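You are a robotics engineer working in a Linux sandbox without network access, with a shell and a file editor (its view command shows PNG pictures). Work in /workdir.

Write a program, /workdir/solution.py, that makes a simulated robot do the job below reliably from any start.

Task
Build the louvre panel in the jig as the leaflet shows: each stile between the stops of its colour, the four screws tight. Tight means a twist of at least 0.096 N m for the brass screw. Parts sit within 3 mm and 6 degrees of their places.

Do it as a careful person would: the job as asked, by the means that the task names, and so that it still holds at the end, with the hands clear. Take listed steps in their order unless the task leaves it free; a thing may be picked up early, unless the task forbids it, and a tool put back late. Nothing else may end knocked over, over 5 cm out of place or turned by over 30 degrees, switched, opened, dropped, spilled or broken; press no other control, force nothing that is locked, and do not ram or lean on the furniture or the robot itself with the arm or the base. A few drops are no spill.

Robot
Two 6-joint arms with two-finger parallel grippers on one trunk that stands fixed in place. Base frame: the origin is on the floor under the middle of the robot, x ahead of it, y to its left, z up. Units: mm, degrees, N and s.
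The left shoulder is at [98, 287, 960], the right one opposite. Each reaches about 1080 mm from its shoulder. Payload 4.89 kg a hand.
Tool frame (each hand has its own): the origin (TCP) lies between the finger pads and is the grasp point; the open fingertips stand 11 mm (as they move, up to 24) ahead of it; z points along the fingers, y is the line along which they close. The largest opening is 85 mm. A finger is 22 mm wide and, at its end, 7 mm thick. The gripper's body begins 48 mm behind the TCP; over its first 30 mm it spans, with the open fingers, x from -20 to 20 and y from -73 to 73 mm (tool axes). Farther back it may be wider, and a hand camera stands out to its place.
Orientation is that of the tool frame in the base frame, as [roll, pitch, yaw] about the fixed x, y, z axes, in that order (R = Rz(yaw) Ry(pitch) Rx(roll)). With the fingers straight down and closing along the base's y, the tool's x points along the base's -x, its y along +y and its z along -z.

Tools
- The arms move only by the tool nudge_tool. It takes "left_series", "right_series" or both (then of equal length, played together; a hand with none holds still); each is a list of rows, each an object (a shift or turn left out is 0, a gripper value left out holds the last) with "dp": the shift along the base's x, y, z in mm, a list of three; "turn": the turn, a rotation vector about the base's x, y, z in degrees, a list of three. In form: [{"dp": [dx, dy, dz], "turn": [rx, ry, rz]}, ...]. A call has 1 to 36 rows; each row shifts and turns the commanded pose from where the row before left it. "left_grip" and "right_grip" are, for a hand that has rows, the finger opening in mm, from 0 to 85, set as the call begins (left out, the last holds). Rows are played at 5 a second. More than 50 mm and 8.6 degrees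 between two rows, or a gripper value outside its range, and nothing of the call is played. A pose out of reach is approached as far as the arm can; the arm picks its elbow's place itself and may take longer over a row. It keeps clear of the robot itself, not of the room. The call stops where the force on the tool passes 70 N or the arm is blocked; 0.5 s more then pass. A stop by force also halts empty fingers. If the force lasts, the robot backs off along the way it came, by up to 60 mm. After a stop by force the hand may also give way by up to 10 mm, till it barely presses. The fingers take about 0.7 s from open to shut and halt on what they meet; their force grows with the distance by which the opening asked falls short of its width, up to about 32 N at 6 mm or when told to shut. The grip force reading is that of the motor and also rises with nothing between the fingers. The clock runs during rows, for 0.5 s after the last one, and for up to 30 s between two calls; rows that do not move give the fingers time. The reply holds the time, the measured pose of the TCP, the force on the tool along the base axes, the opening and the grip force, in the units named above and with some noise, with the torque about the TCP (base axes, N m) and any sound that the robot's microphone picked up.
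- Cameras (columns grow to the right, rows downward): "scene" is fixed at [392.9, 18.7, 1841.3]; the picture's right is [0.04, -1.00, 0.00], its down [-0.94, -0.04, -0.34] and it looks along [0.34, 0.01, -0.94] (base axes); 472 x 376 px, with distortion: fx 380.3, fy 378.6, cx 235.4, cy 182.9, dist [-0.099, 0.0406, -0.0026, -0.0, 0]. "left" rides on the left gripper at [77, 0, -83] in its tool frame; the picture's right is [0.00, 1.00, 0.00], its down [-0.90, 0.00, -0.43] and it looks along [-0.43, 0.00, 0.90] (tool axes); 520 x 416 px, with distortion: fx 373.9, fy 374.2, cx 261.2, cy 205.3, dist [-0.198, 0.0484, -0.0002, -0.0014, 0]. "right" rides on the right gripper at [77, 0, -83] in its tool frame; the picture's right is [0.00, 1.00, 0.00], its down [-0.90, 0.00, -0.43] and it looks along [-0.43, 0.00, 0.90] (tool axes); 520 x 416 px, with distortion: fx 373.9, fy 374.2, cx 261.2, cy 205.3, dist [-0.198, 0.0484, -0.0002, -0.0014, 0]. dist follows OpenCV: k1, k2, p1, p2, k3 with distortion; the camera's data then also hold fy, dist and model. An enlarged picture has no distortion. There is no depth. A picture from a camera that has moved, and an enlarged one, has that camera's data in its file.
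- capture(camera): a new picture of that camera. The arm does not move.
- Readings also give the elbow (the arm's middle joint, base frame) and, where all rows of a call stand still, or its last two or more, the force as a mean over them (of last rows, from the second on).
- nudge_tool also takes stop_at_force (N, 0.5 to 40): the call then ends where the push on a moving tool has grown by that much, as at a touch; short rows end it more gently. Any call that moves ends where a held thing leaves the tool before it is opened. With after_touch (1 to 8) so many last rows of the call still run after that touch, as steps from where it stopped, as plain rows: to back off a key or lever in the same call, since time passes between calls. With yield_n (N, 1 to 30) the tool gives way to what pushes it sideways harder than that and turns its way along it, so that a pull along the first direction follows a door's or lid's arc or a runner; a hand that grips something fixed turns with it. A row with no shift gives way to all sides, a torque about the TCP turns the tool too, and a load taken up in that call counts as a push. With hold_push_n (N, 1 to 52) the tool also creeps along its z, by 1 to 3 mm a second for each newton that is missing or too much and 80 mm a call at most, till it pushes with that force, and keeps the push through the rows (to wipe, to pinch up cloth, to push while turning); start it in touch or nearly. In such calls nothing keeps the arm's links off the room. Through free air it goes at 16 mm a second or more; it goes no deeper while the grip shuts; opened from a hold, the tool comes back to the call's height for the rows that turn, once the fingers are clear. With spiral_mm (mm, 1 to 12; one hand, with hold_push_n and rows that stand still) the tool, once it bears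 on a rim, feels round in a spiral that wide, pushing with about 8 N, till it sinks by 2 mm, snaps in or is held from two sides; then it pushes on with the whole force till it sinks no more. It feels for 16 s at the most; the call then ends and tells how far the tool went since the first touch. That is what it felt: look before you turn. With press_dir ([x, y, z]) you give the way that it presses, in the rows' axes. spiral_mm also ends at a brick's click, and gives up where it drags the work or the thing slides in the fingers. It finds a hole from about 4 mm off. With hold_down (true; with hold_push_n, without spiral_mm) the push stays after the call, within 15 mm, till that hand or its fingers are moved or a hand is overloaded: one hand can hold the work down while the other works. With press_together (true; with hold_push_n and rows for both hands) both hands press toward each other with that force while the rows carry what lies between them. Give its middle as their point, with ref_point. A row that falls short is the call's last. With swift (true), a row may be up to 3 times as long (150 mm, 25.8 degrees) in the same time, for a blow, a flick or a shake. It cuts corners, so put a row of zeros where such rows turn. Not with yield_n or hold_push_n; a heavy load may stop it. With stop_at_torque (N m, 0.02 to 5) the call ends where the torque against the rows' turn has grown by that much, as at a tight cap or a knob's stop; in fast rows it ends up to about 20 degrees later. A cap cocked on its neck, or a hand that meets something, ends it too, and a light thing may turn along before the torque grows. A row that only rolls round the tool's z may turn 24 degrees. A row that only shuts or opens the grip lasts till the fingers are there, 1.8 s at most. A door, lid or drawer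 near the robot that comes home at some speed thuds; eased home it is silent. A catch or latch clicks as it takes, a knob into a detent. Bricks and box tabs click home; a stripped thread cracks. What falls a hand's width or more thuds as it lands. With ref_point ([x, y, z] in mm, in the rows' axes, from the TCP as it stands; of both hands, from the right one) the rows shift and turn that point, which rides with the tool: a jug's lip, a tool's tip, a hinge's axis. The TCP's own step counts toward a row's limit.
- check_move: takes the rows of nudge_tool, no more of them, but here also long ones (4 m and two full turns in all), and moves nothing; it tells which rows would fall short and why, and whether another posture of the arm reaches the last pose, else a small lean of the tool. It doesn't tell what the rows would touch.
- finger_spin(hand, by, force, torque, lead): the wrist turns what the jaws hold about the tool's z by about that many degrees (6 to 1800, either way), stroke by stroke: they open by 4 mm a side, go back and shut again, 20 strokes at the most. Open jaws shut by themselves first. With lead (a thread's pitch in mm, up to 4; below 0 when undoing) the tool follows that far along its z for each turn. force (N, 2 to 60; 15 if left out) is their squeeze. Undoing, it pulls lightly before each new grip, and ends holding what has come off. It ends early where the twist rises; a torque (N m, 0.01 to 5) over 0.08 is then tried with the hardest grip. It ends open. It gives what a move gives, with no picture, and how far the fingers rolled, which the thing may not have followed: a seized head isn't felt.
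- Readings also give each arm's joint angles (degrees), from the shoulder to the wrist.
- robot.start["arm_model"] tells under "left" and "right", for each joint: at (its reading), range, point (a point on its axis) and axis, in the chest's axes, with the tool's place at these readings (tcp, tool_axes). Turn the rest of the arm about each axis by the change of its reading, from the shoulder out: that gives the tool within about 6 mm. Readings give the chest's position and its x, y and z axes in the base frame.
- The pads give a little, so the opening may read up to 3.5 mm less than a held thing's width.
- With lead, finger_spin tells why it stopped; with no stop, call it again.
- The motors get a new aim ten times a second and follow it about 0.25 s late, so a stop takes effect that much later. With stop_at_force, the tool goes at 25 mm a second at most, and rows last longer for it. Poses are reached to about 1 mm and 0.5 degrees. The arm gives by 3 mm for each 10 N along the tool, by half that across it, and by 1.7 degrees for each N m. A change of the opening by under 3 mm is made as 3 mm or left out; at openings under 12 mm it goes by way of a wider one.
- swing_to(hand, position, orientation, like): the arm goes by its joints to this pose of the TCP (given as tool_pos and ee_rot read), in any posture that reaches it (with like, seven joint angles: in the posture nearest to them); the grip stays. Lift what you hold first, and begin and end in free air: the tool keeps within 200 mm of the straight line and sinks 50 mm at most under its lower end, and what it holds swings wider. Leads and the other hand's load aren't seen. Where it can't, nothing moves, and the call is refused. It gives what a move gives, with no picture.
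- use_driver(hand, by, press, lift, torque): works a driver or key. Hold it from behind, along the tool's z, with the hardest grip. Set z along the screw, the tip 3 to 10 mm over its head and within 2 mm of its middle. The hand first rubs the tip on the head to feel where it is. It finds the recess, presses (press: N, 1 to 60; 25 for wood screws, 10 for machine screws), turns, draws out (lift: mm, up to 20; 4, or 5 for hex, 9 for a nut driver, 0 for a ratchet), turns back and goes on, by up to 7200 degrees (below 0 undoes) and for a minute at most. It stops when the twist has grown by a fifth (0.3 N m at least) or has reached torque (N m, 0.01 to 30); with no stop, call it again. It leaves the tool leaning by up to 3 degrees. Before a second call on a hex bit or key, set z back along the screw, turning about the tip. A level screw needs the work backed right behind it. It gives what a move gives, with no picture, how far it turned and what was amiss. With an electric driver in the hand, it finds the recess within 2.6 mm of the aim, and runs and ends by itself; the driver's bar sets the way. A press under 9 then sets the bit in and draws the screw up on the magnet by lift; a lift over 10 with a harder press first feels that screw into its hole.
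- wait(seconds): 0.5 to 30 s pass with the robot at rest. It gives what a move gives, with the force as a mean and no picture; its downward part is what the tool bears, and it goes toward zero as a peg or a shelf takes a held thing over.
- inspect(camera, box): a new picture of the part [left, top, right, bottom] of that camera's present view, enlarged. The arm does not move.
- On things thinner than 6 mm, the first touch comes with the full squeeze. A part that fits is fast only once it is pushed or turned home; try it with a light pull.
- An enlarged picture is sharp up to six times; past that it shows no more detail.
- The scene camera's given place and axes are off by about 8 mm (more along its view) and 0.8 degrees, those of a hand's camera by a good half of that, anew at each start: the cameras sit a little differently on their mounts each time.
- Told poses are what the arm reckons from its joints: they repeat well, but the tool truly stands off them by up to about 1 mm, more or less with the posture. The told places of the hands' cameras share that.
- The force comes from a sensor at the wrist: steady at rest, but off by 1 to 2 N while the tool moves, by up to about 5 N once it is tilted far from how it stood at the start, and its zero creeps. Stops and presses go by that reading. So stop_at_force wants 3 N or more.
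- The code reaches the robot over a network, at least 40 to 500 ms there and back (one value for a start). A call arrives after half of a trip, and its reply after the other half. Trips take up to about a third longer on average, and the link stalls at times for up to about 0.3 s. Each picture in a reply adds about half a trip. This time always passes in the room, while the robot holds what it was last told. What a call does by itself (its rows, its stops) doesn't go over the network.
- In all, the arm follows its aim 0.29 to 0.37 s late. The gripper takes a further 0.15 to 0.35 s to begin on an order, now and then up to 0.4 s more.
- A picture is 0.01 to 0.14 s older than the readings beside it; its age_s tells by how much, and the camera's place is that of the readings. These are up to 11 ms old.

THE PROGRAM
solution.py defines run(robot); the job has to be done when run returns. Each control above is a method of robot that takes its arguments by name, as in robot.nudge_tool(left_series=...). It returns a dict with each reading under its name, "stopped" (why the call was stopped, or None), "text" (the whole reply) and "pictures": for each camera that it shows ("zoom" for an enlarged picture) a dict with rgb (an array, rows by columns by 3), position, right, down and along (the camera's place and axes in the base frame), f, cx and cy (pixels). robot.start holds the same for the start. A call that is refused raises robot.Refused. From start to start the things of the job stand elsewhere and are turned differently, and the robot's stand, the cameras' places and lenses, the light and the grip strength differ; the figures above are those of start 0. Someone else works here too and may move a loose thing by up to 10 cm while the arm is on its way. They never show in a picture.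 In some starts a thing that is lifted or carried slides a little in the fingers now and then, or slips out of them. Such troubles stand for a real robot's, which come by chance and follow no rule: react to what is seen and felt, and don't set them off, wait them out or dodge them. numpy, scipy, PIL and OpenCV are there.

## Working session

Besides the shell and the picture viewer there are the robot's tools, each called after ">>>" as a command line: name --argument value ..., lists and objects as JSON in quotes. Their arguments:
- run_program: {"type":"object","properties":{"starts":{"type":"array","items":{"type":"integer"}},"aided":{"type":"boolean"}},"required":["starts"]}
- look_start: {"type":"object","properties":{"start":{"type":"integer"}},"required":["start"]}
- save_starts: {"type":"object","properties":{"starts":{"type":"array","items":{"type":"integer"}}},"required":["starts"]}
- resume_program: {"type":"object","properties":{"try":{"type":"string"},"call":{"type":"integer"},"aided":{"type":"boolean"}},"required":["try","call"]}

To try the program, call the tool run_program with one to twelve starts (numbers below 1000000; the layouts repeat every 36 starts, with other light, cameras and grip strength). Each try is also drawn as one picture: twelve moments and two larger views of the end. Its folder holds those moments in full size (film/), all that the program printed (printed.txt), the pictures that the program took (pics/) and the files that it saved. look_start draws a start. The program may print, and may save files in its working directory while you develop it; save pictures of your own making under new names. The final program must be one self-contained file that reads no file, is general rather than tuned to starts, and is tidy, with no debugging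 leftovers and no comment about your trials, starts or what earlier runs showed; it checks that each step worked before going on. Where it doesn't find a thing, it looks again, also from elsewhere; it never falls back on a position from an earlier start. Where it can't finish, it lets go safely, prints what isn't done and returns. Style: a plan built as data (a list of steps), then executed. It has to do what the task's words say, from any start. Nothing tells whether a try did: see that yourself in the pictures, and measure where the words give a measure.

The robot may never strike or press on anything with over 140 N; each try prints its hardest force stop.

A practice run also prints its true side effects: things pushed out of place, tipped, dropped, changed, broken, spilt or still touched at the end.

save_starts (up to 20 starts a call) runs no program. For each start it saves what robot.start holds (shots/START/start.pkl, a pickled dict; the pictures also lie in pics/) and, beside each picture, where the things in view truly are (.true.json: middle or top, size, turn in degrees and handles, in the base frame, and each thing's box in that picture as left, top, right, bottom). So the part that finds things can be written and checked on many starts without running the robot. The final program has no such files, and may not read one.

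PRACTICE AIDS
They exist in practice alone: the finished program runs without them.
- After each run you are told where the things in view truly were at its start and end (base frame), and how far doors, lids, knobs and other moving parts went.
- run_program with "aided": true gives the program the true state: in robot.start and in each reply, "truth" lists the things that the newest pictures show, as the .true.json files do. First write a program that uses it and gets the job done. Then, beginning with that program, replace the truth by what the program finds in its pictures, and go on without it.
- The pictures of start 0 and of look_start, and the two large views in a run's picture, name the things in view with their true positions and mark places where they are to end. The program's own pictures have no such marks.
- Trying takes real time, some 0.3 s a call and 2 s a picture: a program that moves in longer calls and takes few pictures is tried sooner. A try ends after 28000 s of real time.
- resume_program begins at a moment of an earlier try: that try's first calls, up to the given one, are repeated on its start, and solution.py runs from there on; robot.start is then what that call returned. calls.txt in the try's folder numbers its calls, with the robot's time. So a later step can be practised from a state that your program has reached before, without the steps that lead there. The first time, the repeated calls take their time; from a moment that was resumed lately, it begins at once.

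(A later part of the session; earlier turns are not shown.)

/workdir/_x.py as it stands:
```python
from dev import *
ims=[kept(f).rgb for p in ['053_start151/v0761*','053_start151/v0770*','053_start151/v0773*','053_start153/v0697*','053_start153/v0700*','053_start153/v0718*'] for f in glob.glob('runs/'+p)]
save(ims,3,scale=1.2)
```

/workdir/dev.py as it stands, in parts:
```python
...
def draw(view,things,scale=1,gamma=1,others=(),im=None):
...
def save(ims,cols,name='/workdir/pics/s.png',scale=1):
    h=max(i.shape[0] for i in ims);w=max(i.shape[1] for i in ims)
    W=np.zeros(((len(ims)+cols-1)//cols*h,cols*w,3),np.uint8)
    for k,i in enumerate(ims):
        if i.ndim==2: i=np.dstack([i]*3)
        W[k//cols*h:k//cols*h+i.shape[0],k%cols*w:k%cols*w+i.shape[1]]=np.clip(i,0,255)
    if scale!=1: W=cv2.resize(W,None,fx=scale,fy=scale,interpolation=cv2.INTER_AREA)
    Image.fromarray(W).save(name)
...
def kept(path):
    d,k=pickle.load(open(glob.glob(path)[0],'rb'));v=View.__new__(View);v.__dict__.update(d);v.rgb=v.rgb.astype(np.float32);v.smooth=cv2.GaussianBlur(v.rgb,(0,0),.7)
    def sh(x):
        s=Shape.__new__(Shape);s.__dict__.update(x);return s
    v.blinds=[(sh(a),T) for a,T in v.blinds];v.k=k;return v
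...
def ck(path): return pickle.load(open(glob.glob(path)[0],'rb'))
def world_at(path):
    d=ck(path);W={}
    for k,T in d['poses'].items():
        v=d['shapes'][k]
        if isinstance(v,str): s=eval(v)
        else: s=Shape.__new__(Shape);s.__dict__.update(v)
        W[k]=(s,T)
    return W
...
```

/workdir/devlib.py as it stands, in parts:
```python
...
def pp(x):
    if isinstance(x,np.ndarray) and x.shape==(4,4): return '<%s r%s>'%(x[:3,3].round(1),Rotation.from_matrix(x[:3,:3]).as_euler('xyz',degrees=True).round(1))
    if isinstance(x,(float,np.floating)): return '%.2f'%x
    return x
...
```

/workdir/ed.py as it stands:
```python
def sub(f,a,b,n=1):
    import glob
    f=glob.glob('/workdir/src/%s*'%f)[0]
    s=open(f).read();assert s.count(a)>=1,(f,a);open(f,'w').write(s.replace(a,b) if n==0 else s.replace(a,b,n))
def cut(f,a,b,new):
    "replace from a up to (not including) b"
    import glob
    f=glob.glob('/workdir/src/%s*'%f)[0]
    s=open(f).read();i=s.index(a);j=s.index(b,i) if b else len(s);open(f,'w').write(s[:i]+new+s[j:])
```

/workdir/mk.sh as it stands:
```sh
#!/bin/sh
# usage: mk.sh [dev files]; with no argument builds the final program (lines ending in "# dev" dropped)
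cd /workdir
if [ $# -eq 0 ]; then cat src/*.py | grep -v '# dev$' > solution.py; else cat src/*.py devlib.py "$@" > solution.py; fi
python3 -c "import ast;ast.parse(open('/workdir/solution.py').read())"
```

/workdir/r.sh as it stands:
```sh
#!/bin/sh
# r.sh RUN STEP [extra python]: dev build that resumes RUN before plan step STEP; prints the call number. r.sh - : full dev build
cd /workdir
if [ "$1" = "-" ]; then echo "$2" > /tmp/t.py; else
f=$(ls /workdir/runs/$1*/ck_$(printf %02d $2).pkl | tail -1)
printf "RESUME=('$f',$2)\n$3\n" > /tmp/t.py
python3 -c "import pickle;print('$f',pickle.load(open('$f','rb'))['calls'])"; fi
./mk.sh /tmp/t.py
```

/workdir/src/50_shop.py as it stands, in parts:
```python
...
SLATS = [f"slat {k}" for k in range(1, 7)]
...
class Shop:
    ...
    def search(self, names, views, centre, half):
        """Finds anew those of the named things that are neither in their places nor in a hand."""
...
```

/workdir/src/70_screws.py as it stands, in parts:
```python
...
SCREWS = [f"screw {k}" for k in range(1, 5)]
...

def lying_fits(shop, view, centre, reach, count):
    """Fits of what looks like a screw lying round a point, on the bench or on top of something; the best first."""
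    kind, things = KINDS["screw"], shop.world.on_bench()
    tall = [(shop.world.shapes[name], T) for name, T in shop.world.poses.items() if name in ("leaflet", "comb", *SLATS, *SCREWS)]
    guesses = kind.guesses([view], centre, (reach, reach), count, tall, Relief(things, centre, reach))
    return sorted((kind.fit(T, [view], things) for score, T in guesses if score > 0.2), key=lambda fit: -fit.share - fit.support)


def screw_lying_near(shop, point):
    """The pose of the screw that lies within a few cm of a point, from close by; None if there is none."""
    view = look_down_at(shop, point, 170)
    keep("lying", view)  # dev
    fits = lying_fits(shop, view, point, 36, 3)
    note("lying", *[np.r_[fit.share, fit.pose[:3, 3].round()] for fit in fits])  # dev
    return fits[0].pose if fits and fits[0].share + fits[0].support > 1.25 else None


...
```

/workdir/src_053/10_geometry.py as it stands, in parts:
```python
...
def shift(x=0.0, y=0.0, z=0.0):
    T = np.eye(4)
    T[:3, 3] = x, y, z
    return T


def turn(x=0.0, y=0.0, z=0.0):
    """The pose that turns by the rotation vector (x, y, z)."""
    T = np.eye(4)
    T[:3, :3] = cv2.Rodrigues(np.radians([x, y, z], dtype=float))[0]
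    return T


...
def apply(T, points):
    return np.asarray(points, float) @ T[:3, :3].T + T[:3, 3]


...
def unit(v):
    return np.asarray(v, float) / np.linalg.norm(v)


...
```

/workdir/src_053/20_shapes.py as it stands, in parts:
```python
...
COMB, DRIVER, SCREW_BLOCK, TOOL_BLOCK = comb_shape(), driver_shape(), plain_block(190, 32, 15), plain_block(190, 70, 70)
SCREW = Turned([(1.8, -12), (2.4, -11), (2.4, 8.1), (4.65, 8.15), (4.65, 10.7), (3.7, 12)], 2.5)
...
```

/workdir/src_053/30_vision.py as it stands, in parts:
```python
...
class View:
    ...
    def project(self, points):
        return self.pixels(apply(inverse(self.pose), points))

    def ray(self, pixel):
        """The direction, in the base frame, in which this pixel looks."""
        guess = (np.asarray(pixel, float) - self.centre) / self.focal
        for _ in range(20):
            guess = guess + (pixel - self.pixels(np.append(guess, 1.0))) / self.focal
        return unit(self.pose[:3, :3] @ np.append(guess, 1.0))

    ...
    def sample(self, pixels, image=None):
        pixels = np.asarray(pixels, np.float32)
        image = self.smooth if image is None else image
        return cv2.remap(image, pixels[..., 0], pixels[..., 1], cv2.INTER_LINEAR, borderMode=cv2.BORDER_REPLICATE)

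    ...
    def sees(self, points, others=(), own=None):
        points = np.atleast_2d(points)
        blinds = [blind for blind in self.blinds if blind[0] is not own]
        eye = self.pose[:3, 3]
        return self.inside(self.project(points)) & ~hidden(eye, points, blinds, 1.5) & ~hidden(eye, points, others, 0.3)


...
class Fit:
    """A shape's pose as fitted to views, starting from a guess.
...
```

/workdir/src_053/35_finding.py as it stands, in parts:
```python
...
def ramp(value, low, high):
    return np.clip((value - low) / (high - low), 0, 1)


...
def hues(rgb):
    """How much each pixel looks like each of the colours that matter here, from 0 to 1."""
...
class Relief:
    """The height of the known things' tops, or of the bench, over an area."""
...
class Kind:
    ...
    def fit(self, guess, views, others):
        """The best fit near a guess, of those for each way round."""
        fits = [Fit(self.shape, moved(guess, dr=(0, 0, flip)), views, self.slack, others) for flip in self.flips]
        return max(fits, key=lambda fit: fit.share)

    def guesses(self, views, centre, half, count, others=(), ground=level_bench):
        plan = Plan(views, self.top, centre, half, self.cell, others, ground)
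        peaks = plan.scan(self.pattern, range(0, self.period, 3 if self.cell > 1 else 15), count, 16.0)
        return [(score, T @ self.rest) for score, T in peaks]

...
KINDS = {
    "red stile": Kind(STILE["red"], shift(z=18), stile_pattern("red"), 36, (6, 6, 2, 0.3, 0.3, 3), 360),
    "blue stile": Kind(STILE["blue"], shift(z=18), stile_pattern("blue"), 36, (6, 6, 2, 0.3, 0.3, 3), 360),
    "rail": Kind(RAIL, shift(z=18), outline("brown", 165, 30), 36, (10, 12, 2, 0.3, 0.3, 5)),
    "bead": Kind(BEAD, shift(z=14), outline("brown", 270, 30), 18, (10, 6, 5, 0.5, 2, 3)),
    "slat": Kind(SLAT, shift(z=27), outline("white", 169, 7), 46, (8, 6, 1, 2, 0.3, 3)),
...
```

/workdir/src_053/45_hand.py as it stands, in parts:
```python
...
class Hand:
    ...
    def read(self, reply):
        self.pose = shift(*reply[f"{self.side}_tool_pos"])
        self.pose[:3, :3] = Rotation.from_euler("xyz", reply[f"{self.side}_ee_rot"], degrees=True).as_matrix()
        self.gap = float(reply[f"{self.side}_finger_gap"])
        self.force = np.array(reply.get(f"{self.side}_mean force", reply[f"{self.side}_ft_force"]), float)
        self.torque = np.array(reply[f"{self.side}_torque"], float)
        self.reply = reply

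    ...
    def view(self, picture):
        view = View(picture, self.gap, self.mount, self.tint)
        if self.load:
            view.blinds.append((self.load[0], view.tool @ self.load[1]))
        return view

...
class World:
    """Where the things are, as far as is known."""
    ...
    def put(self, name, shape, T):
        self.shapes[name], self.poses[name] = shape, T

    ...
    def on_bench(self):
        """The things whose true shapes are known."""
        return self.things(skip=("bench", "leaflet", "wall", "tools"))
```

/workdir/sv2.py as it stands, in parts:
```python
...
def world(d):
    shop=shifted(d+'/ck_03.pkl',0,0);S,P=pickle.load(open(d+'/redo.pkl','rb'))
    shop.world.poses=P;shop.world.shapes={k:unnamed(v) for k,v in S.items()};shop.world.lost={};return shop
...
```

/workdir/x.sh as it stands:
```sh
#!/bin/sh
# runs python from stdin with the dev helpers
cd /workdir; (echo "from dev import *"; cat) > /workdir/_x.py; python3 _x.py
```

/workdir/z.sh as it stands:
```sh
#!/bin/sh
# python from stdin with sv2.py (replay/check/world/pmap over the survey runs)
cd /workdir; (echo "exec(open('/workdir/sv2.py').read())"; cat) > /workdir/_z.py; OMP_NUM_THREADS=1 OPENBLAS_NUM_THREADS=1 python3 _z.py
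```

View /workdir/pics/s.png

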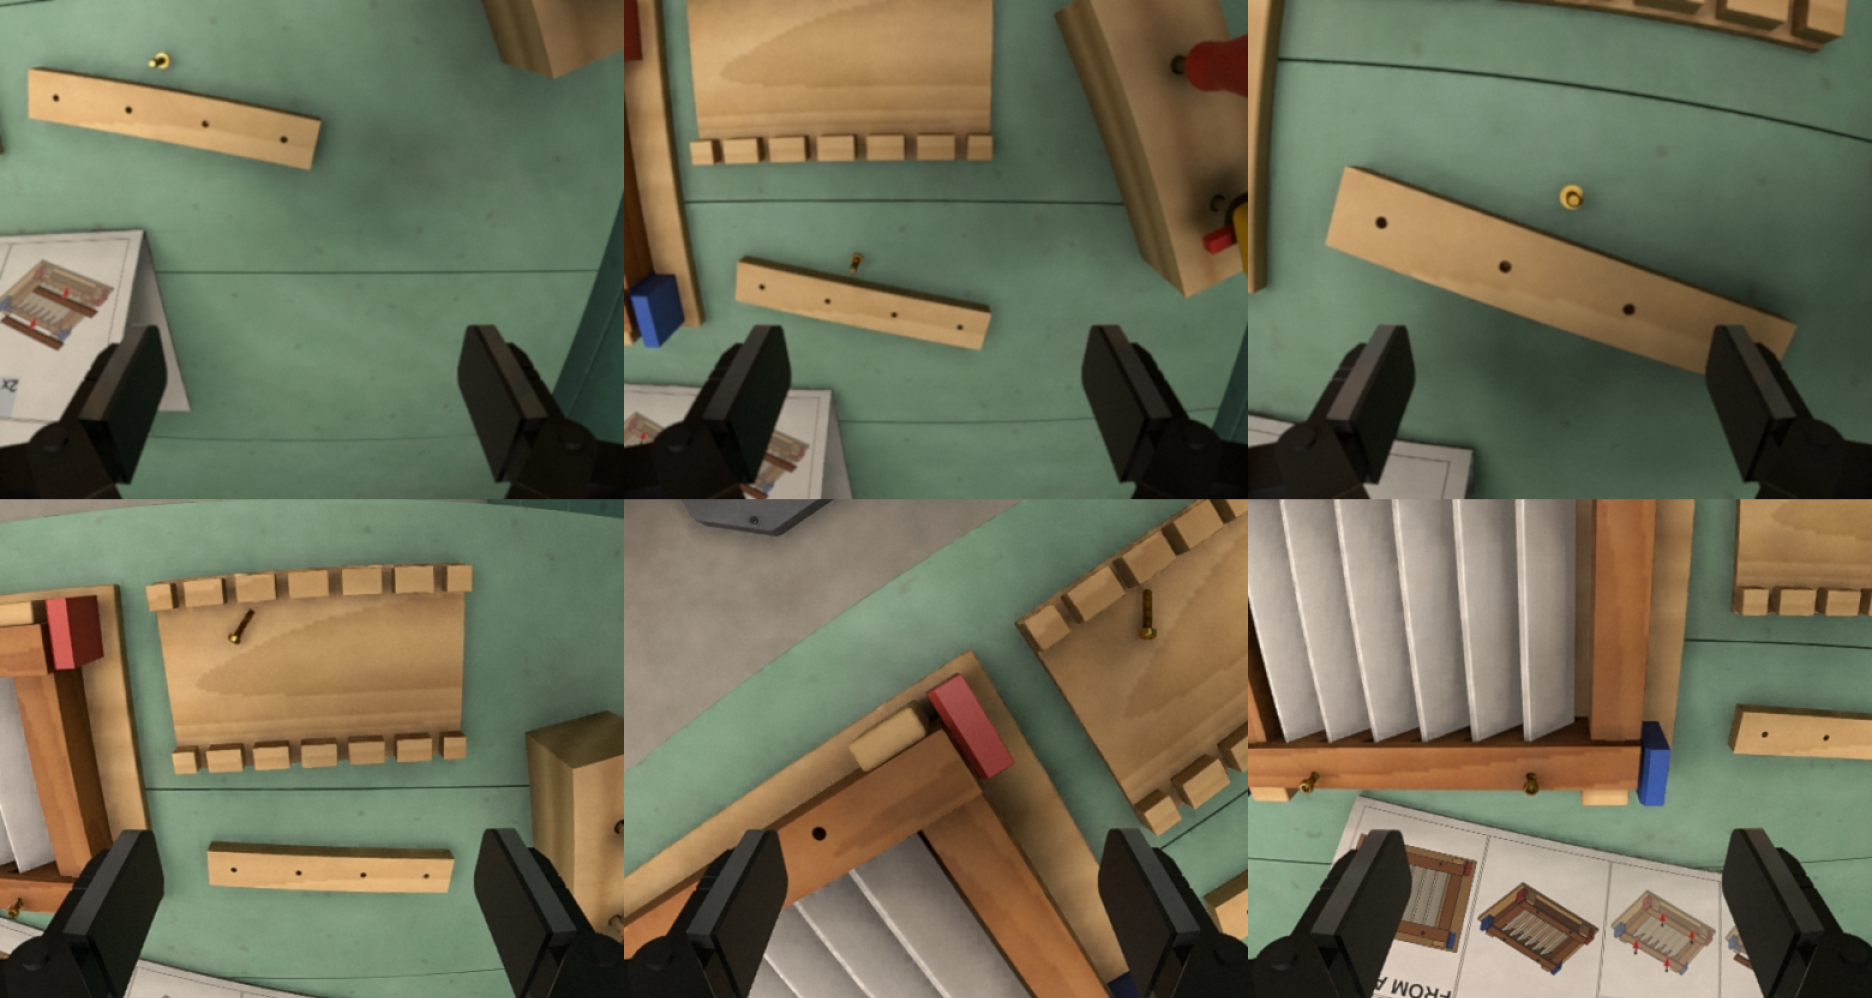

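```bash
cd /workdir; cat src/35_finding.py | sed -n 1,185p; sed -n '/^def comb_shape/,/^def plain/p' src/20_shapes.py; sed -n '/^def set_down/,/^SEARCH/p' src/55_woodwork.py | head -40
```

```text
# ---------------------------------------------------------------- finding things by colour

def ramp(value, low, high):
    return np.clip((value - low) / (high - low), 0, 1)


def tint_from(view, jig):
    """The gains that give the bench in front of the jig its usual colour. The view has none applied."""
    spots = apply(jig, list(itertools.product(range(-152, -134, 3), range(-170, 171, 5), (BENCH - PLATE,))))
    colours = view.sample(view.project(spots[view.sees(spots)])[None])[0]
    r, g, b = np.median(colours[colours.max(1) <= np.percentile(colours.max(1), 30)], 0)
    gains = np.array([0.82 * g / r, 1.0, 0.81 * g / b])
    return gains / gains.min()


def hues(rgb):
    """How much each pixel looks like each of the colours that matter here, from 0 to 1."""
    r, g, b = (rgb[..., k] + 8.0 for k in range(3))
    warm, cool = np.log(r / g), np.log(b / g)
    lit = ramp(np.maximum(np.maximum(r, g), b), 45, 75)
    speck = cv2.morphologyEx(cool + 0.3 * warm, cv2.MORPH_BLACKHAT, np.ones((13, 13), np.uint8))
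    red = ramp(warm + cool, 0.15, 0.4) * ramp(warm, 0.2, 0.35) * lit
    return {"red": red,
            "blue": ramp(cool, 0.15, 0.35) * ramp(warm, 0.1, 0.0) * lit,
            "brown": ramp(warm, 0.25, 0.32) * (1 - red),
            "yellow": ramp(cool, -0.9, -1.2) * ramp(warm, 0.55, 0.4) * lit,
            "green": ramp(warm, -0.03, -0.12) * ramp(cool, 0.12, 0.05),
            "wood": np.maximum(ramp(warm, 0.03, 0.1) * ramp(cool, -0.17, -0.27), ramp(r, 240, 255)),
            "brass": ramp(speck, 0.04, 0.22) * ramp(cool, -0.3, -0.5) * ramp(warm, 0.62, 0.5),
            "white": ramp(np.abs(warm - 0.03), 0.13, 0.07) * ramp(cool, -0.24, -0.17) * ramp(cool, 0.15, 0.08) * lit}


class Relief:
    """The height of the known things' tops, or of the bench, over an area."""

    def __init__(self, things, centre, reach, swell=0.0):
        self.corner, steps = np.array(centre[:2]) - reach, np.arange(0, 2 * reach + 2, 2.0)
        floor = np.stack(np.broadcast_arrays(self.corner[0] + steps[:, None], self.corner[1] + steps, BENCH), -1)
        eye, shares = np.array([*centre[:2], 1e6]), np.ones(len(steps) ** 2)
        for shape, T in things:
            back = inverse(T)
            shares = np.minimum(shares, shape.meets(apply(back, eye), apply(back, floor.reshape(-1, 3))))
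        self.heights = np.float32(eye[2] + shares * (BENCH - eye[2])).reshape(len(steps), -1)
        self.heights = cv2.dilate(self.heights, cv2.getStructuringElement(cv2.MORPH_ELLIPSE, (int(swell) | 1,) * 2))

    def __call__(self, points):
        cells = np.clip(np.round((points[..., :2] - self.corner) / 2), 0, len(self.heights) - 1).astype(int)
        return self.heights[cells[..., 0], cells[..., 1]]


def level_bench(points):
    return np.full(points.shape[:-1], BENCH)


class Plan:
    """Views redrawn from straight above, true to scale for whatever lies so high over the ground."""

    def __init__(self, views, height, centre, half, cell=2.0, others=(), ground=level_bench):
        self.ground, self.cell, self.centre = ground, cell, np.array(centre[:2], float)
        xs, ys = (c + np.arange(-(h // cell), h // cell + 1) * cell for c, h in zip(centre, half))
        spots = np.stack(np.meshgrid(xs, ys), -1)
        self.points = np.dstack([spots, ground(spots) + height])
        layers = []
        for view in views:
            pixels = view.project(self.points)
            seen = view.inside(pixels) & (view.sample(pixels, view.free(others)) > 0.9)
            layers.append((hues(view.sample(pixels)), seen))
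        self.seen = sum(seen.astype(np.float32) for _, seen in layers)
        self.hue = {name: np.float32(sum(maps[name] * seen for maps, seen in layers) / np.maximum(self.seen, 1)) ** 2
                    for name in layers[0][0]}

    def at(self, hue, points):
        cells = np.round((points[..., :2] - self.points[0, 0, :2]) / self.cell).astype(int)
        return self.hue[hue][tuple(np.clip(cells[..., 1 - k], 0, self.seen.shape[k] - 1) for k in (0, 1))]

    def scan(self, pattern, yaws, count, apart=20.0):
        """The best poses on the ground for a pattern of (hue, weight, [(xs, ys), ...]) patches, as (score, pose) pairs."""
        rows, cols = self.seen.shape
        size = int(np.hypot(rows, cols)) | 1
        pad = int(max(np.abs(patches).max() for _, _, patches in pattern) / self.cell) + 2
        size += 2 * pad
        total = sum(max(weight, 0) for _, weight, _ in pattern)
        peaks = []
        for yaw in yaws:
            R = turn(z=yaw)[:2, :2]
            warp = np.c_[R, (np.array([cols, rows]) - 1) / 2 - R @ np.full(2, (size - 1) / 2)]
            sums = {name: cv2.integral(cv2.warpAffine(self.hue[name], warp, (size, size), flags=cv2.WARP_INVERSE_MAP + 1),
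                                       sdepth=cv2.CV_32F) for name in {name for name, _, _ in pattern}}
            score = np.zeros((size - 2 * pad,) * 2, np.float32)
            for name, weight, patches in pattern:
                bounds = np.floor(np.sort(patches) / self.cell + 0.999).astype(int) + pad
                area = np.prod(bounds[..., 1] - bounds[..., 0], 1).sum()
                for xs, ys in bounds:
                    for (x, y), sign in zip(itertools.product(xs, ys), (1, -1, -1, 1)):
                        score += sums[name][y:y + len(score), x:x + len(score)] * (sign * weight / area / total)
            for _ in range(count):
                _, best, _, spot = cv2.minMaxLoc(score)
                xy = self.centre + R @ (np.array(spot) + pad - (size - 1) / 2) * self.cell
                peaks.append((best, xy, yaw))
                cv2.circle(score, spot, int(apart / self.cell), -1.0, -1)
        found = []
        for best, xy, yaw in sorted(peaks, key=lambda peak: -peak[0]):
            if len(found) < count and all(np.linalg.norm(xy - T[:2, 3]) > apart for _, T in found):
                found.append((best, flat(*xy, self.ground(xy), yaw)))
        return found


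def both_ends(xs, ys):
    return [(xs, ys), ((-xs[0], -xs[1]), ys)]


def both_sides(xs, ys):
    return [(xs, ys), (xs, (-ys[0], -ys[1]))]


JIG_PATTERN = [("red", 1, both_sides((-119, -79), (137, 153))), ("blue", 1, both_sides((79, 119), (137, 153))),
               ("red", -0.4, both_sides((-75, -60), (137, 153))), ("blue", -0.4, both_sides((123, 138), (137, 153)))]
LEAFLET_FOOT = [("white", 1, [((3, 14), (-210, 210))]), ("white", -1, [((-14, -3), (-190, 190))]),
                ("white", -0.2, both_sides((3, 14), (212, 240)))]


def fit_jig(view, guess):
    """For a camera that is not calibrated: the share of edges found, the jig's pose, and the camera's offset along its view."""
    fits = []
    for along in (-12, -4, 4, 12):
        view.pose = view.told @ shift(z=along)
        fit = Fit(JIG, guess, [view], (12, 12, 3, 0.6, 0.6, 3))
        fits.append((fit.share, flat(*fit.pose[:2, 3], PLATE, yaw_of(fit.pose)), along + fit.pose[2, 3] - PLATE))
    return max(fits, key=lambda fit: fit[0])


def find_jig(view, centre):
    peaks = Plan([view], PLATE + 42 - BENCH, centre, (330, 400)).scan(JIG_PATTERN, range(0, 360, 4), 3)
    return max((fit_jig(view, above(T, PLATE - BENCH)) for _, T in peaks), key=lambda fit: fit[0])


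def outline(hue, length, width, rim=8):
    """The pattern of a bar in one colour, with a rim in others."""
    x, y = length / 2, width / 2
    return [(hue, 1, [((-x, x), (-y, y))]), (hue, -0.3, both_ends((x + 3, x + 3 + rim), (-y, y))),
            (hue, -0.5, both_sides((-x, x), (y + 3, y + 3 + rim)))]


def stile_pattern(colour):
    return [(colour, 1, both_ends((105, 133), (-14, 3))), ("brown", 0.3, [((-100, 100), (-14, 14))]),
            ("brown", 0.2, both_ends((105, 135), (6, 14)))]


def lies_clear(shape, T, things):
    """Whether the middle line of a shape at this pose stays outside these things."""
    spine = (shape.low[0] + shape.high[0]) / 2 + np.outer(np.linspace(-0.4, 0.4, 9), [shape.size[0], 0, 0])
    return gaps_to(apply(T, spine)[None], np.zeros(9), things)[0] > 1.0


class Kind:
    """A sort of thing: its shape, how it rests on the bench, and its pattern from above at height top."""

    def __init__(self, shape, rest, pattern, top, slack, period=180, flips=(0,), cell=2.0):
        self.shape, self.rest, self.pattern, self.top = shape, rest, pattern, top
        self.slack, self.period, self.flips, self.cell = slack, period, flips, cell

    def fit(self, guess, views, others):
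        """The best fit near a guess, of those for each way round."""
        fits = [Fit(self.shape, moved(guess, dr=(0, 0, flip)), views, self.slack, others) for flip in self.flips]
        return max(fits, key=lambda fit: fit.share)

    def guesses(self, views, centre, half, count, others=(), ground=level_bench):
        plan = Plan(views, self.top, centre, half, self.cell, others, ground)
        peaks = plan.scan(self.pattern, range(0, self.period, 3 if self.cell > 1 else 15), count, 16.0)
        return [(score, T @ self.rest) for score, T in peaks]

    def search(self, views, centre, half, others, count, hints):
        """Up to so many things of this sort in an area or at the hinted poses, clear of the other things."""
        guesses = self.guesses(views, centre, half, 2 * count + 12)
        guesses = [T for score, T in guesses if score > 0.25 and lies_clear(self.shape, T, others)]
        fits = [self.fit(T, views, others) for T in [*hints, *guesses[:2 * count + 3]]]
        found = []
        for fit in sorted(fits, key=lambda fit: -fit.share - fit.support):
            clear = lies_clear(self.shape, fit.pose, [*others, *((self.shape, T) for T in found)])
            if clear and fit.share > 0.6 and fit.support > 0.45 and len(found) < count:
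                found.append(fit.pose)
        return found

def comb_shape():
    """The origin is on the bench; the slats stand across it, 32 mm apart."""
    racks = [[(-100, 100), (47.4 * s, 62.6 * s), (0, 22)] for s in (-1, 1)]
    return Shape([edge for rack in racks for edge in rectangle(*rack[:2], 22)], [[(-92, 92), (-50, 50), (0, 4)], *racks])


def block(xs, ys, zs):
    return Shape([], [[xs, ys, zs]])


def plain_block(length, width, height):
def set_down(hand, rests):
    """Sets the load down gently at the first of these poses that it can be brought to."""
    hand.travel_to_any(shift(z=60) @ np.array(rests[:6]) @ inverse(hand.load[1]))
    if not hand.slide((0, 0, -52), 4.0):
        hand.slide((0, 0, -14), 3.0, 1.0)
    note("set down", hand.held, hand.force, hand.pose @ hand.load[1])  # dev
    leave(hand)


def pass_on(giver, width, grasp):
    """The other hand takes the giver's load with this grasp, and the giver draws back."""
    taker, (shape, held) = giver.other, giver.load
    T = giver.pose @ held
    goal = T @ grasp
    taker.travel(goal @ shift(z=-36), width + 15)
    taker.settle(goal @ shift(z=-36))
    if not taker.slide(goal[:3, 3] - taker.pose[:3, 3], 4.0):
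        taker.settle(goal)
        taker.grip(0)
    note("taken over", taker.gap, taker.force, taker.torque, np.r_[difference(goal, taker.pose)])  # dev
    if abs(taker.gap - width) > 3:
        taker.grip(width + 15)
        taker.line(taker.aim @ shift(z=-36))
        raise Trouble(f"the {taker.side} hand did not get the {giver.held}")
    taker.held, taker.load = giver.held, (shape, between_pads(inverse(taker.pose) @ T, grasp))
    giver.release(round(giver.gap) + 15)
    giver.line(giver.aim @ shift(z=-60), 20)


# ---------------------------------------------------------------- stiles, rails and beads

GRIP_SLACK = (1.5, 3, 1, 0.3, 0.3, 1)
LOAD_SLACK = (6, 0.4, 5, 0.4, 6, 0.4)
SEARCH = [(0, 0), (-1, 0), (1, 0), (0, 1), (0, -1), (0, 0), (-2, 0), (2, 0)]  # the shifts tried where a part does not go in
```

```bash
cd /workdir && sed -n 185,250p src/35_finding.py; grep -n -B1 -A12 "def leave" src/55_woodwork.py; grep -h "slipped" runs/0[3-5]*/printed.txt | grep TROUBLE | grep -o "the [a-z]* *[a-z]*[0-9]* has slipped" | sed 's/[0-9]//' | sort | uniq -c; grep -l "the screw . has slipped" runs/*/printed.txt | tr '\n' ' '
```

```text
FALLEN_SLACK = np.array([10, 8, 8, 12, 4, 4])
CROSS = [("yellow", 1, [((-17, 17), (-17, 17))]), ("yellow", -0.6, [((-5, 5), (-1, 1)), ((-1, 1), (-5, 5))])]
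KINDS = {
    "red stile": Kind(STILE["red"], shift(z=18), stile_pattern("red"), 36, (6, 6, 2, 0.3, 0.3, 3), 360),
    "blue stile": Kind(STILE["blue"], shift(z=18), stile_pattern("blue"), 36, (6, 6, 2, 0.3, 0.3, 3), 360),
    "rail": Kind(RAIL, shift(z=18), outline("brown", 165, 30), 36, (10, 12, 2, 0.3, 0.3, 5)),
    "bead": Kind(BEAD, shift(z=14), outline("brown", 270, 30), 18, (10, 6, 5, 0.5, 2, 3)),
    "slat": Kind(SLAT, shift(z=27), outline("white", 169, 7), 46, (8, 6, 1, 2, 0.3, 3)),
    "comb": Kind(COMB, shift(), outline("wood", 196, 126), 22, (10, 8, 0, 0, 0, 4)),
    "screw block": Kind(SCREW_BLOCK, shift(), outline("wood", 190, 32), 15, (8, 8, 0, 0, 0, 4)),
    "driver": Kind(DRIVER, shift(z=226.5), CROSS, 226.5, (4, 4, 1, 0.5, 0.5, 10), 90, range(0, 180, 18), 1.0),
    "screw": Kind(SCREW, shift(z=3.4) @ turn(y=83), outline("brass", 22, 5, 3), 3, (0, 3, 4, 14, 0, 0), 180, (0, 180), 1.0),
}


def kind_of(name):
    return KINDS[name.rstrip(" 0123456789")]


def resting_poses(size, things, centre, reach=126):
    """Poses all round a point in which a bar of this size would rest on the things, and points along its middle line."""
    length, width, height = size
    steps, marks = np.arange(-reach, reach + 1, 7.0), np.linspace(-0.47, 0.47, 16) * length
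    x, y, yaw = (a.ravel() for a in np.meshgrid(centre[0] + steps, centre[1] + steps, np.radians(np.arange(0, 180, 5))))
    poses = np.tile(np.eye(4), (len(x), 1, 1))
    poses[:, :2, 3], poses[:, :2, 0] = np.c_[x, y], np.c_[np.cos(yaw), np.sin(yaw)]
    ground = Relief(things, centre, reach + length / 2, max(width / 2 - 6, 0))(spread_out(poses, np.outer(marks, (1, 0, 0))))
    grades = (ground[:, None, 8:] - ground[:, :8, None]) / (marks[8:] - marks[:8, None])
    middles = (ground[:, :8, None] - grades * marks[:8, None]).reshape(len(x), -1)
    best = np.arange(len(x)), middles.argmax(1)
    poses[:, :3, :3] = Rotation.from_euler("yz", np.c_[-np.arctan(grades.reshape(len(x), -1)[best]), yaw]).as_matrix()
    poses[:, 2, 3] = middles[best] + height / 2
    return poses, spread_out(poses, np.outer(marks, (1, 0, 0)))


def find_fallen(shape, hue, views, centre, things, alike):
    """The pose of a bar of this hue that lies anyhow near a point, or None. Things that are alike in hue are known already."""
    fits = []
    for R in (np.eye(4), turn(x=90)):
        size = np.abs(shape.size @ R[:3, :3])
        poses, lines = resting_poses(size, things, centre)
        scores = np.zeros(len(poses))
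        for view in views:
            signs = view.free() * (hues(view.rgb)[hue] * (1.1 + 0.9 * view.free(alike)) - 1)
            pixels = view.project(lines).reshape(-1, 37 * 16, 2)
            signs = view.sample(pixels, cv2.GaussianBlur(signs, (0, 0), 1 + size[1] / 5)) * view.inside(pixels)
            scores += signs.reshape(len(poses), -1).sum(1)
        for _ in range(5):
            k = scores.argmax()
            first = max((Fit(shape, poses[k] @ R @ turn(x=roll), views, FALLEN_SLACK, things) for roll in (0, -22, 22)),
                        key=lambda fit: fit.score)
            fits += [Fit(shape, first.pose @ half, views, FALLEN_SLACK / 2, things) for half in HALF_TURNS]
            note("  fallen", scores[k] / 16 / len(views), poses[k] @ R, first.share, *[fit.score for fit in fits[-4:]])  # dev
            scores[np.linalg.norm(lines - lines[k], axis=2).max(1) < 22] = -np.inf
    fits = [fit for fit in fits if fit.share > 0.55 and lies_clear(shape, fit.pose, things)]
    return max(fits, key=lambda fit: fit.score).pose if fits else None


def bead_way_round(T, view):
    """A bead's pose, turned end for end if its holes show on the other side."""
    def brightness(y):
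        points = apply(T, [(-HOLE_X, y, 4), (HOLE_X, y, 4)])
        return view.sample(view.project(points)[None])[0].sum(1)[view.sees(points)].sum()
    return T if brightness(HOLE_Y) <= brightness(-HOLE_Y) else T @ turn(z=180)
131-
132:def leave(hand, rise=60.0):
133-    """Lets go of the load where it stands, and draws the fingers off it."""
134-    shape, held = hand.load
135-    hand.world.put(hand.held, shape, hand.pose @ held)
136-    hand.release(hand.gap + 6)
137-    hand.line(moved(hand.aim, rise * way_out(hand.aim)), 15)
138-
139-
140-def set_down(hand, rests):
141-    """Sets the load down gently at the first of these poses that it can be brought to."""
142-    hand.travel_to_any(shift(z=60) @ np.array(rests[:6]) @ inverse(hand.load[1]))
143-    if not hand.slide((0, 0, -52), 4.0):
144-        hand.slide((0, 0, -14), 3.0, 1.0)
      4 the bead  has slipped
      2 the blue stile has slipped
      3 the rail  has slipped
      7 the red stile has slipped
      5 the screw  has slipped
runs/052_start128/printed.txt runs/053_start146/printed.txt runs/053_start151/printed.txt runs/053_start153/printed.txt 
```

```bash
cd /workdir && ./x.sh <<E
vs=[kept(f) for p in ['053_start151/v0770*','053_start153/v0697*','053_start153/v0700*'] for f in glob.glob('runs/'+p)]
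ims=[np.uint8(np.dstack([hues(np.float32(v.rgb))['brass']*255]*3)) for v in vs]
for v,(x,y) in zip(vs,[(193,218),(201,105),(436,96)]):
    ims.append(cv2.resize(np.uint8(v.rgb[y-26:y+26,x-32:x+33]),(520,416),interpolation=cv2.INTER_NEAREST))
    print(np.uint8(v.rgb[y,x-6:x+7]).T)
save(ims,3,scale=1.0)
E
```

```text
[[ 92  97  97  82  62  64  67  57  57  79  96  97  90]
 [107 106  94  70  46  47  50  40  40  62  79  87  90]
 [ 86  82  69  40  13  14  18   8   7  27  45  56  64]]
[[165 163 161 142  95  61  52  42  43  64 101 140 156]
 [128 126 126 107  64  34  27  20  20  38  71 106 122]
 [ 89  88  89  73  29   3   1   0   0   7  38  71  84]]
[[ 85  85  69  53  50  55  66  68  61  73 106 128 136]
 [ 63  60  41  24  21  28  38  40  35  46  79  98 103]
 [ 41  38  19   3   0   1   7   7   2  15  47  65  70]]
```

View /workdir/pics/s.png

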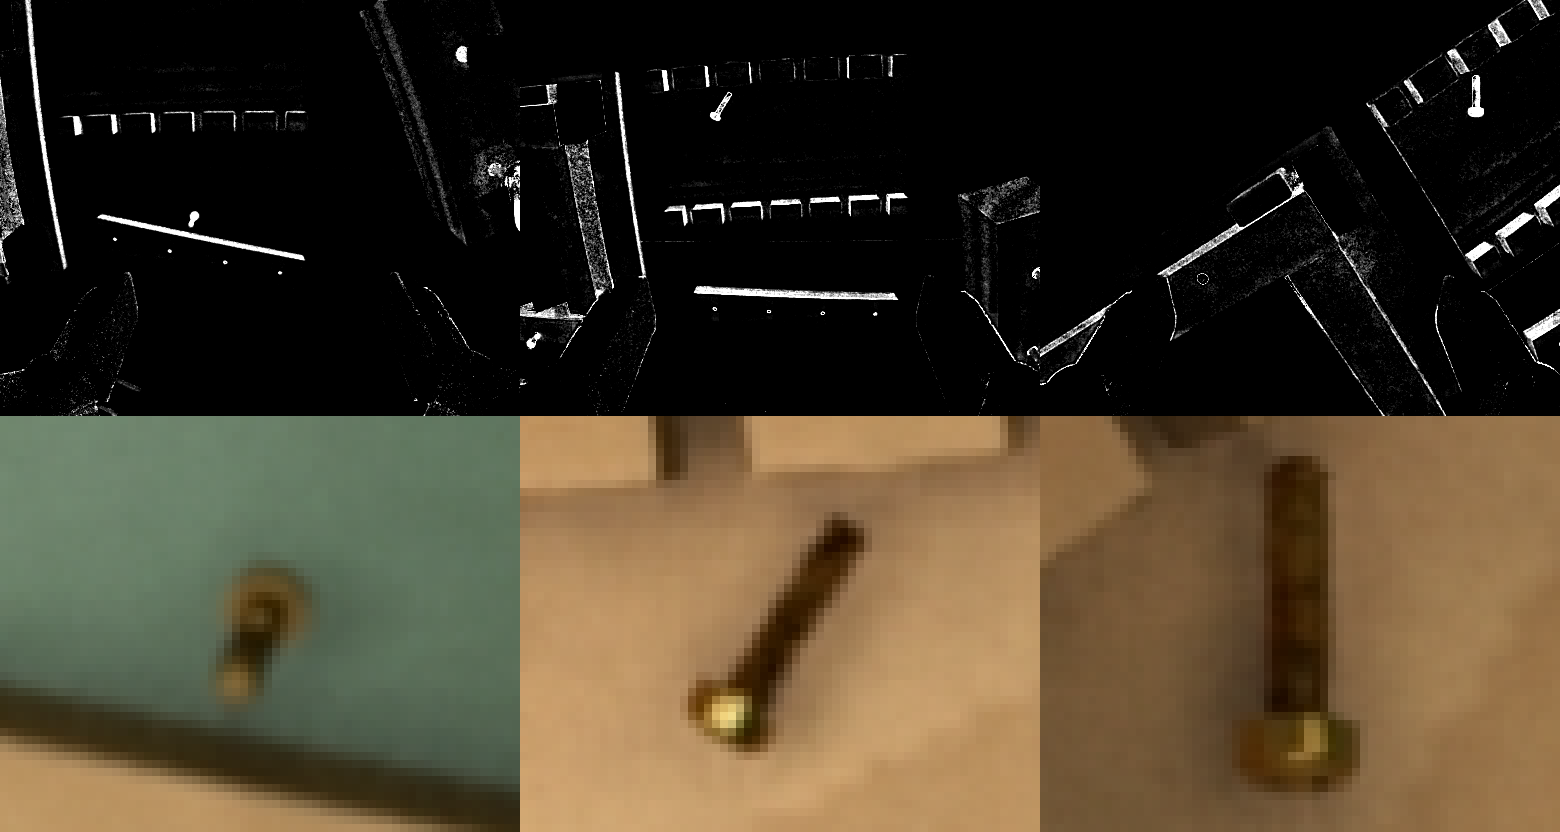

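```bash
cd /workdir && sed -n '/^def gaps_to/,/^def [a-f,h-z]/p' src/*.py | head -22; sed -n '/^def world_at/,/^def note/p' dev.py; grep -n '"bench"' src/*.py | cut -c1-150; ./x.sh <<E
vs=[kept(f) for p in ['053_start153/v0697*','053_start153/v0700*','053_start153/v0709*','053_start153/v0703*'] for f in glob.glob('runs/'+p)]
c=ck('runs/053_start153/ck_18*'); print(pp(c['poses']['comb']) if 'pp' in dir() else c['poses']['comb'][:3,3])
k=KINDS['screw']
g=k.guesses([vs[1]],(680,140),(20,20),1,(),lambda p:np.full(p.shape[:-1],746))
f=k.fit(g[0][1],[vs[1]],())
for i in range(2): f=Fit(SCREW,f.pose,vs,(4,3,3,5,5,0)); print(f.share,f.pose[:3,3],f.pose[2,2],f.spread)
save([draw(v,[(COMB,c['poses']['comb']),(SCREW,f.pose)],2) for v in vs[1:3]],2,scale=.8)
E
```

```text
def gaps_to(points, radii, things):
    """For each row of balls, the least gap to the boxes of these (shape, pose) pairs."""
    least = np.full(len(points), 99.0)
    low, high = points.min(1) - radii.max(), points.max(1) + radii.max()
    for shape, T in things:
        corners = apply(T, list(itertools.product(*zip(shape.low.min(0), shape.high.max(0)))))
        rows = np.all((low < corners.max(0) + 40) & (high > corners.min(0) - 40), 1)
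        if rows.any():
            local = apply(inverse(T), points[rows]).astype(np.float32)
            for a, b in zip(shape.low, shape.high):
                beyond = np.abs(local - ((a + b) / 2).astype(np.float32)) - ((b - a) / 2).astype(np.float32)
                gap = np.linalg.norm(np.maximum(beyond, 0), axis=2) + np.minimum(beyond.max(2), 0) - radii
                least[rows] = np.minimum(least[rows], gap.min(1))
    return least


# ---------------------------------------------------------------- a hand and its camera

NO_WAY = 100.0  # the price of a pose that the hand cannot take


class Trouble(Exception):
def world_at(path):
    d=ck(path);W={}
    for k,T in d['poses'].items():
        v=d['shapes'][k]
        if isinstance(v,str): s=eval(v)
        else: s=Shape.__new__(Shape);s.__dict__.update(v)
        W[k]=(s,T)
    return W
def note(*a):
src/45_hand.py:248:        self.put("bench", Shape([], [[(560, 1500), (-900, 900), (BENCH - 50, BENCH)]]), np.eye(4))
src/45_hand.py:280:        return self.things(skip=("bench", "leaflet", "wall", "tools"))
src/55_woodwork.py:25:    skip = (name, "bench") if kind_of(name).shape is SCREW else (name,)
src/70_screws.py:101:    room = gaps_to(spots[:, None], np.zeros(1), shop.world.things(skip=("bench",)))
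src/70_screws.py:104:    slanting, steep = (np.minimum(shop.left.price(rests @ lying_grasp(0, tilt)[2], 19.0, ("bench",), 30.0), 20).reshape(len(spots
src/70_screws.py:121:        room = gaps_to((spot + 40 * way)[None, None], np.zeros(1), world.things(skip=("bench", name)))[0]
src/70_screws.py:123:            costs = np.max([hand.price(shift(*middle + far * way) @ tools, 0.0, ("bench", name), 25.0) for far in range(-26, 27, 
src/70_screws.py:153:    set_down(hand, rests[np.argsort(costs + hand.price(rests @ inverse(hand.load[1]), hand.gap + 6, ("bench",)))])
[713.58 192.87 740.  ]
0.9717392362377621 [684.08 147.41 751.76] 0.12613278974446857 [0.41 0.17 0.31 1.55 2.86 0.  ]
0.9708853207643245 [684.08 147.4  751.81] 0.12840351442758352 [0.41 0.17 0.31 1.55 2.86 0.  ]
```

View /workdir/pics/s.png

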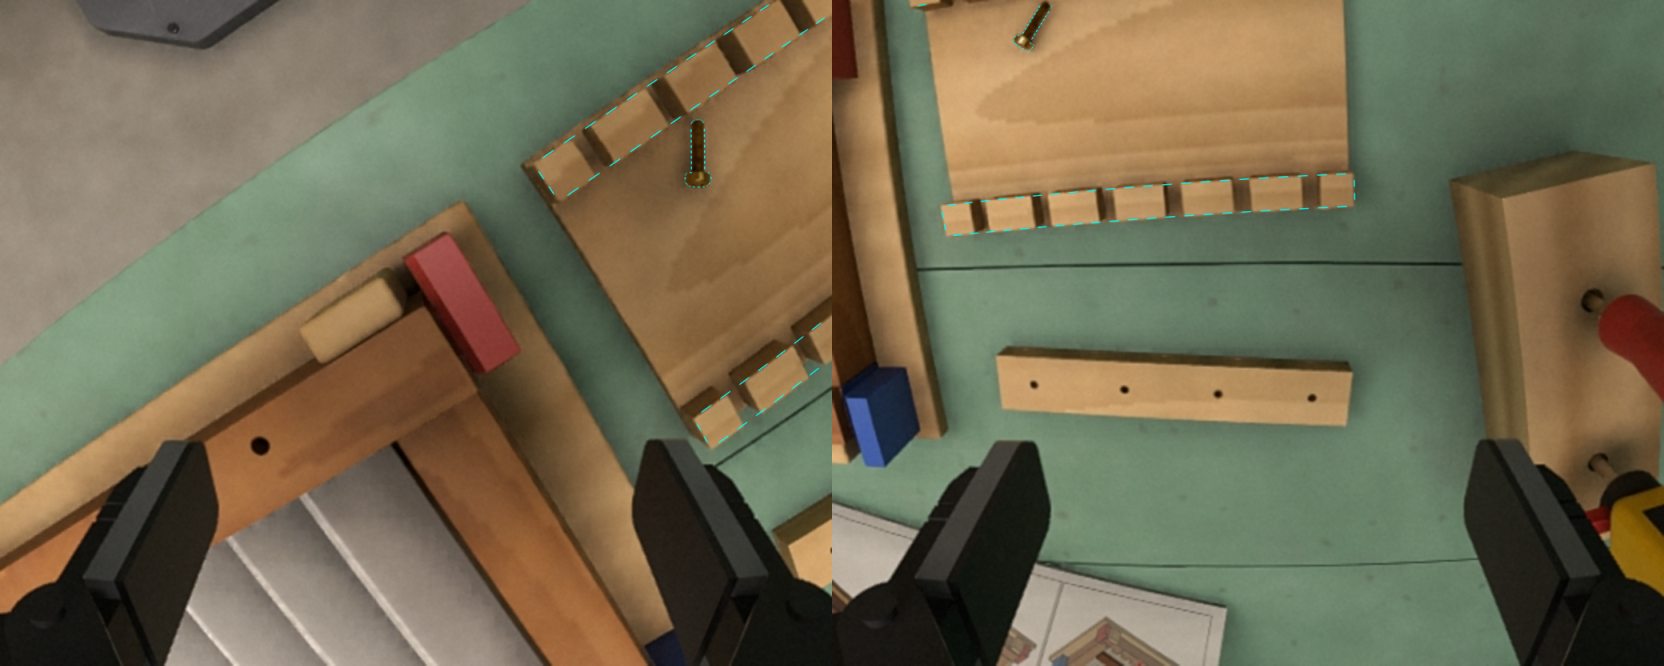

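```bash
cd /workdir && python3 - <<'E'
from ed import *
sub('20','[(-92, 92), (-50, 50), (0, 4)]','[(-100, 100), (-50, 50), (0, 8)]')
cut('70','def lying_fits(','def screw_lying_near','''def brassiness(view, T):
    """How much the view shows the colour of brass where a screw at this pose would be, from 0 to 1."""
    points = [*itertools.product((-2.5, 0, 2.5), (-2.5, 0, 2.5), [10]), *itertools.product([0], [0], range(-10, 8, 2))]
    r, g, b = view.sample(view.project(apply(T, points))[None])[0].T + 8
    return np.mean(ramp(r * b / (g * g), 0.85, 0.55) * (r > 1.02 * g))


def loose_screws(shop, view, centre, reach, count):
    """(merit, pose) for what looks like a screw round a point, lying or on its head, on the bench or on something; the best first."""
    kind, things = KINDS["screw"], shop.world.on_bench()
    known = [(shop.world.shapes[name], T) for name, T in shop.world.poses.items() if name in ("leaflet", "driver", *SLATS, *SCREWS)]
    found = []
    for score, T in kind.guesses([view], centre, (reach, reach), count, known, Relief(things, centre, reach)):
        way = view.pose[:3, 3] - T[:3, 3]
        on_head = shift(*T[:3, 3] + 8.6 * way / way[2]) @ turn(x=180)
        fits = [kind.fit(T, [view], things), Fit(SCREW, on_head, [view], (6, 6, 0, 0, 0, 0), things)] if score > 0.2 else []
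        found += [(fit.share + fit.support + brassiness(view, fit.pose), fit.pose) for fit in fits]
        FITS.extend(fits)  # dev
    return sorted(found, key=lambda pair: -pair[0])


FITS = []  # dev
''')
E
./r.sh - "TRIES=6"; cat > tst_screws.py <<'E'
import re,types,time
def shop_at(d,n):
    cks=[f for f in sorted(glob.glob(d+'/ck_*.pkl')) if ck(f)['calls']<=n]
    W=world_at(cks[-1]); w=World()
    for k,(s,T) in W.items(): w.put(k,s,T)
    return types.SimpleNamespace(world=w)
def cases(d):
    L=re.findall(r'\[(\d+) \d+\] (loose|lying|gripped|SWEEP|TROUBLE.*slipped)(.*)',open(d+'/printed.txt').read())
    for i,(n,tag,rest) in enumerate(L):
        if tag not in('loose','lying'): continue
        true=None
        for m,t,r in L[i:]:
            if t not in('loose','lying'): break
            if t=='lying' and r.strip(): true=np.array(re.search(r'\[([^\]]*)\]',r).group(1).split(),float)[1:]
        if d.endswith('151') and int(n)>743: true=np.array([845,243,752.])
        if d.endswith('153') and int(n)>679: true=np.array([684,147,752.])
        f=glob.glob(d+'/v%04d_*'%int(n))
        if f and true is not None: yield int(n),tag,f[0],true
def one(d):
    out=[]
    for n,tag,f,true in cases(d):
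        v=kept(f); shop=shop_at(d,n); ray=v.pose[:3,:3]@unit([0,-.08,1]); c=v.pose[:3,3]+ray*(748-v.pose[2,3])/ray[2]
        FITS.clear();t=time.time()
        res=loose_screws(shop,v,c,*((220,16) if tag=='loose' else (36,4)))
        isT=lambda T:np.linalg.norm(T[:2,3]-true[:2])<12
        good=[(m,T) for m,T in res if isT(T)]; bad=[(m,T) for m,T in res if not isT(T)]
        ly=max([m for m,T in good if T[2,2]>-.5],default=0); hd=max([m for m,T in good if T[2,2]<-.5],default=0)
        out.append((d[-3:],n,tag,round(ly,2),round(hd,2),round(bad[0][0],2) if bad else 0,(*bad[0][1][:3,3].round().astype(int).tolist(),int(bad[0][1][2,2]<-.5)) if bad else None,bool(v.sees(true[None],shop.world.on_bench())[0] and np.abs(true-c)[:2].max()<(210 if tag=='loose' else 30)),round(time.time()-t,1)))
    return out
import multiprocessing as mp
with mp.get_context('fork').Pool(2) as p: A=sum(p.map(one,sorted(glob.glob('runs/053_*')+glob.glob('runs/048_*'))),[])
pickle.dump(A,open('/tmp/A.pkl','wb'))
for tag in('loose','lying'):
    B=[a for a in A if a[2]==tag]
    print(tag,len(B),'time',max(a[8] for a in B))
    print(' true lying/head',*['%s:%d %.1f/%.1f'%(a[0],a[1],a[3],a[4]) for a in sorted(B,key=lambda a:max(a[3:5])) if a[7]][:14])
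    print(' head wins',*['%s:%d %.1f/%.1f'%(a[0],a[1],a[3],a[4]) for a in B if a[7] and (a[4]>a[3]-.4 or a[0]=='151' and a[1]>743)][:22])
    print(' false',*['%s:%d %.1f%s'%(a[0],a[1],a[5],a[6]) for a in sorted(B,key=lambda a:-a[5])][:14])
E
./x.sh < tst_screws.py
```

```text
multiprocessing.pool.RemoteTraceback: 
"""
Traceback (most recent call last):
  File "/workdir/_x.py", line 24, in one
    FITS.clear();t=time.time()
    ^^^^
NameError: name 'FITS' is not defined
"""

The above exception was the direct cause of the following exception:

Traceback (most recent call last):
  File "/workdir/_x.py", line 32, in <module>
    with mp.get_context('fork').Pool(2) as p: A=sum(p.map(one,sorted(glob.glob('runs/053_*')+glob.glob('runs/048_*'))),[])
                                                    ~~~~~^^^^^^^^^^^^^^^^^^^^^^^^^^^^^^^^^^^^^^^^^^^^^^^^^^^^^^^^^^^^^
NameError: name 'FITS' is not defined
```

```bash
cd /workdir && head -4 dev.py | cut -c1-260; python3 - <<'E'
from ed import *
sub('70','        FITS.extend(fits)  # dev\n','')
sub('70','FITS = []  # dev\n','')
E
sed -i 's/FITS.clear();//' tst_screws.py; ./z.sh < tst_screws.py 2>&1 | tail -12
```

```text
import glob,pickle,os,sys,time,json
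for f in sorted(glob.glob('/workdir/src/[0-4]*.py')): exec(compile(open(f).read(),f,'exec'))
from PIL import Image
np.set_printoptions(precision=2,suppress=True,linewidth=200)
The above exception was the direct cause of the following exception:

Traceback (most recent call last):
  File "/workdir/_z.py", line 32, in <module>
    with mp.get_context('fork').Pool(2) as p: A=sum(p.map(one,sorted(glob.glob('runs/053_*')+glob.glob('runs/048_*'))),[])
                                                    ~~~~~^^^^^^^^^^^^^^^^^^^^^^^^^^^^^^^^^^^^^^^^^^^^^^^^^^^^^^^^^^^^^
NameError: name 'kept' is not defined
```

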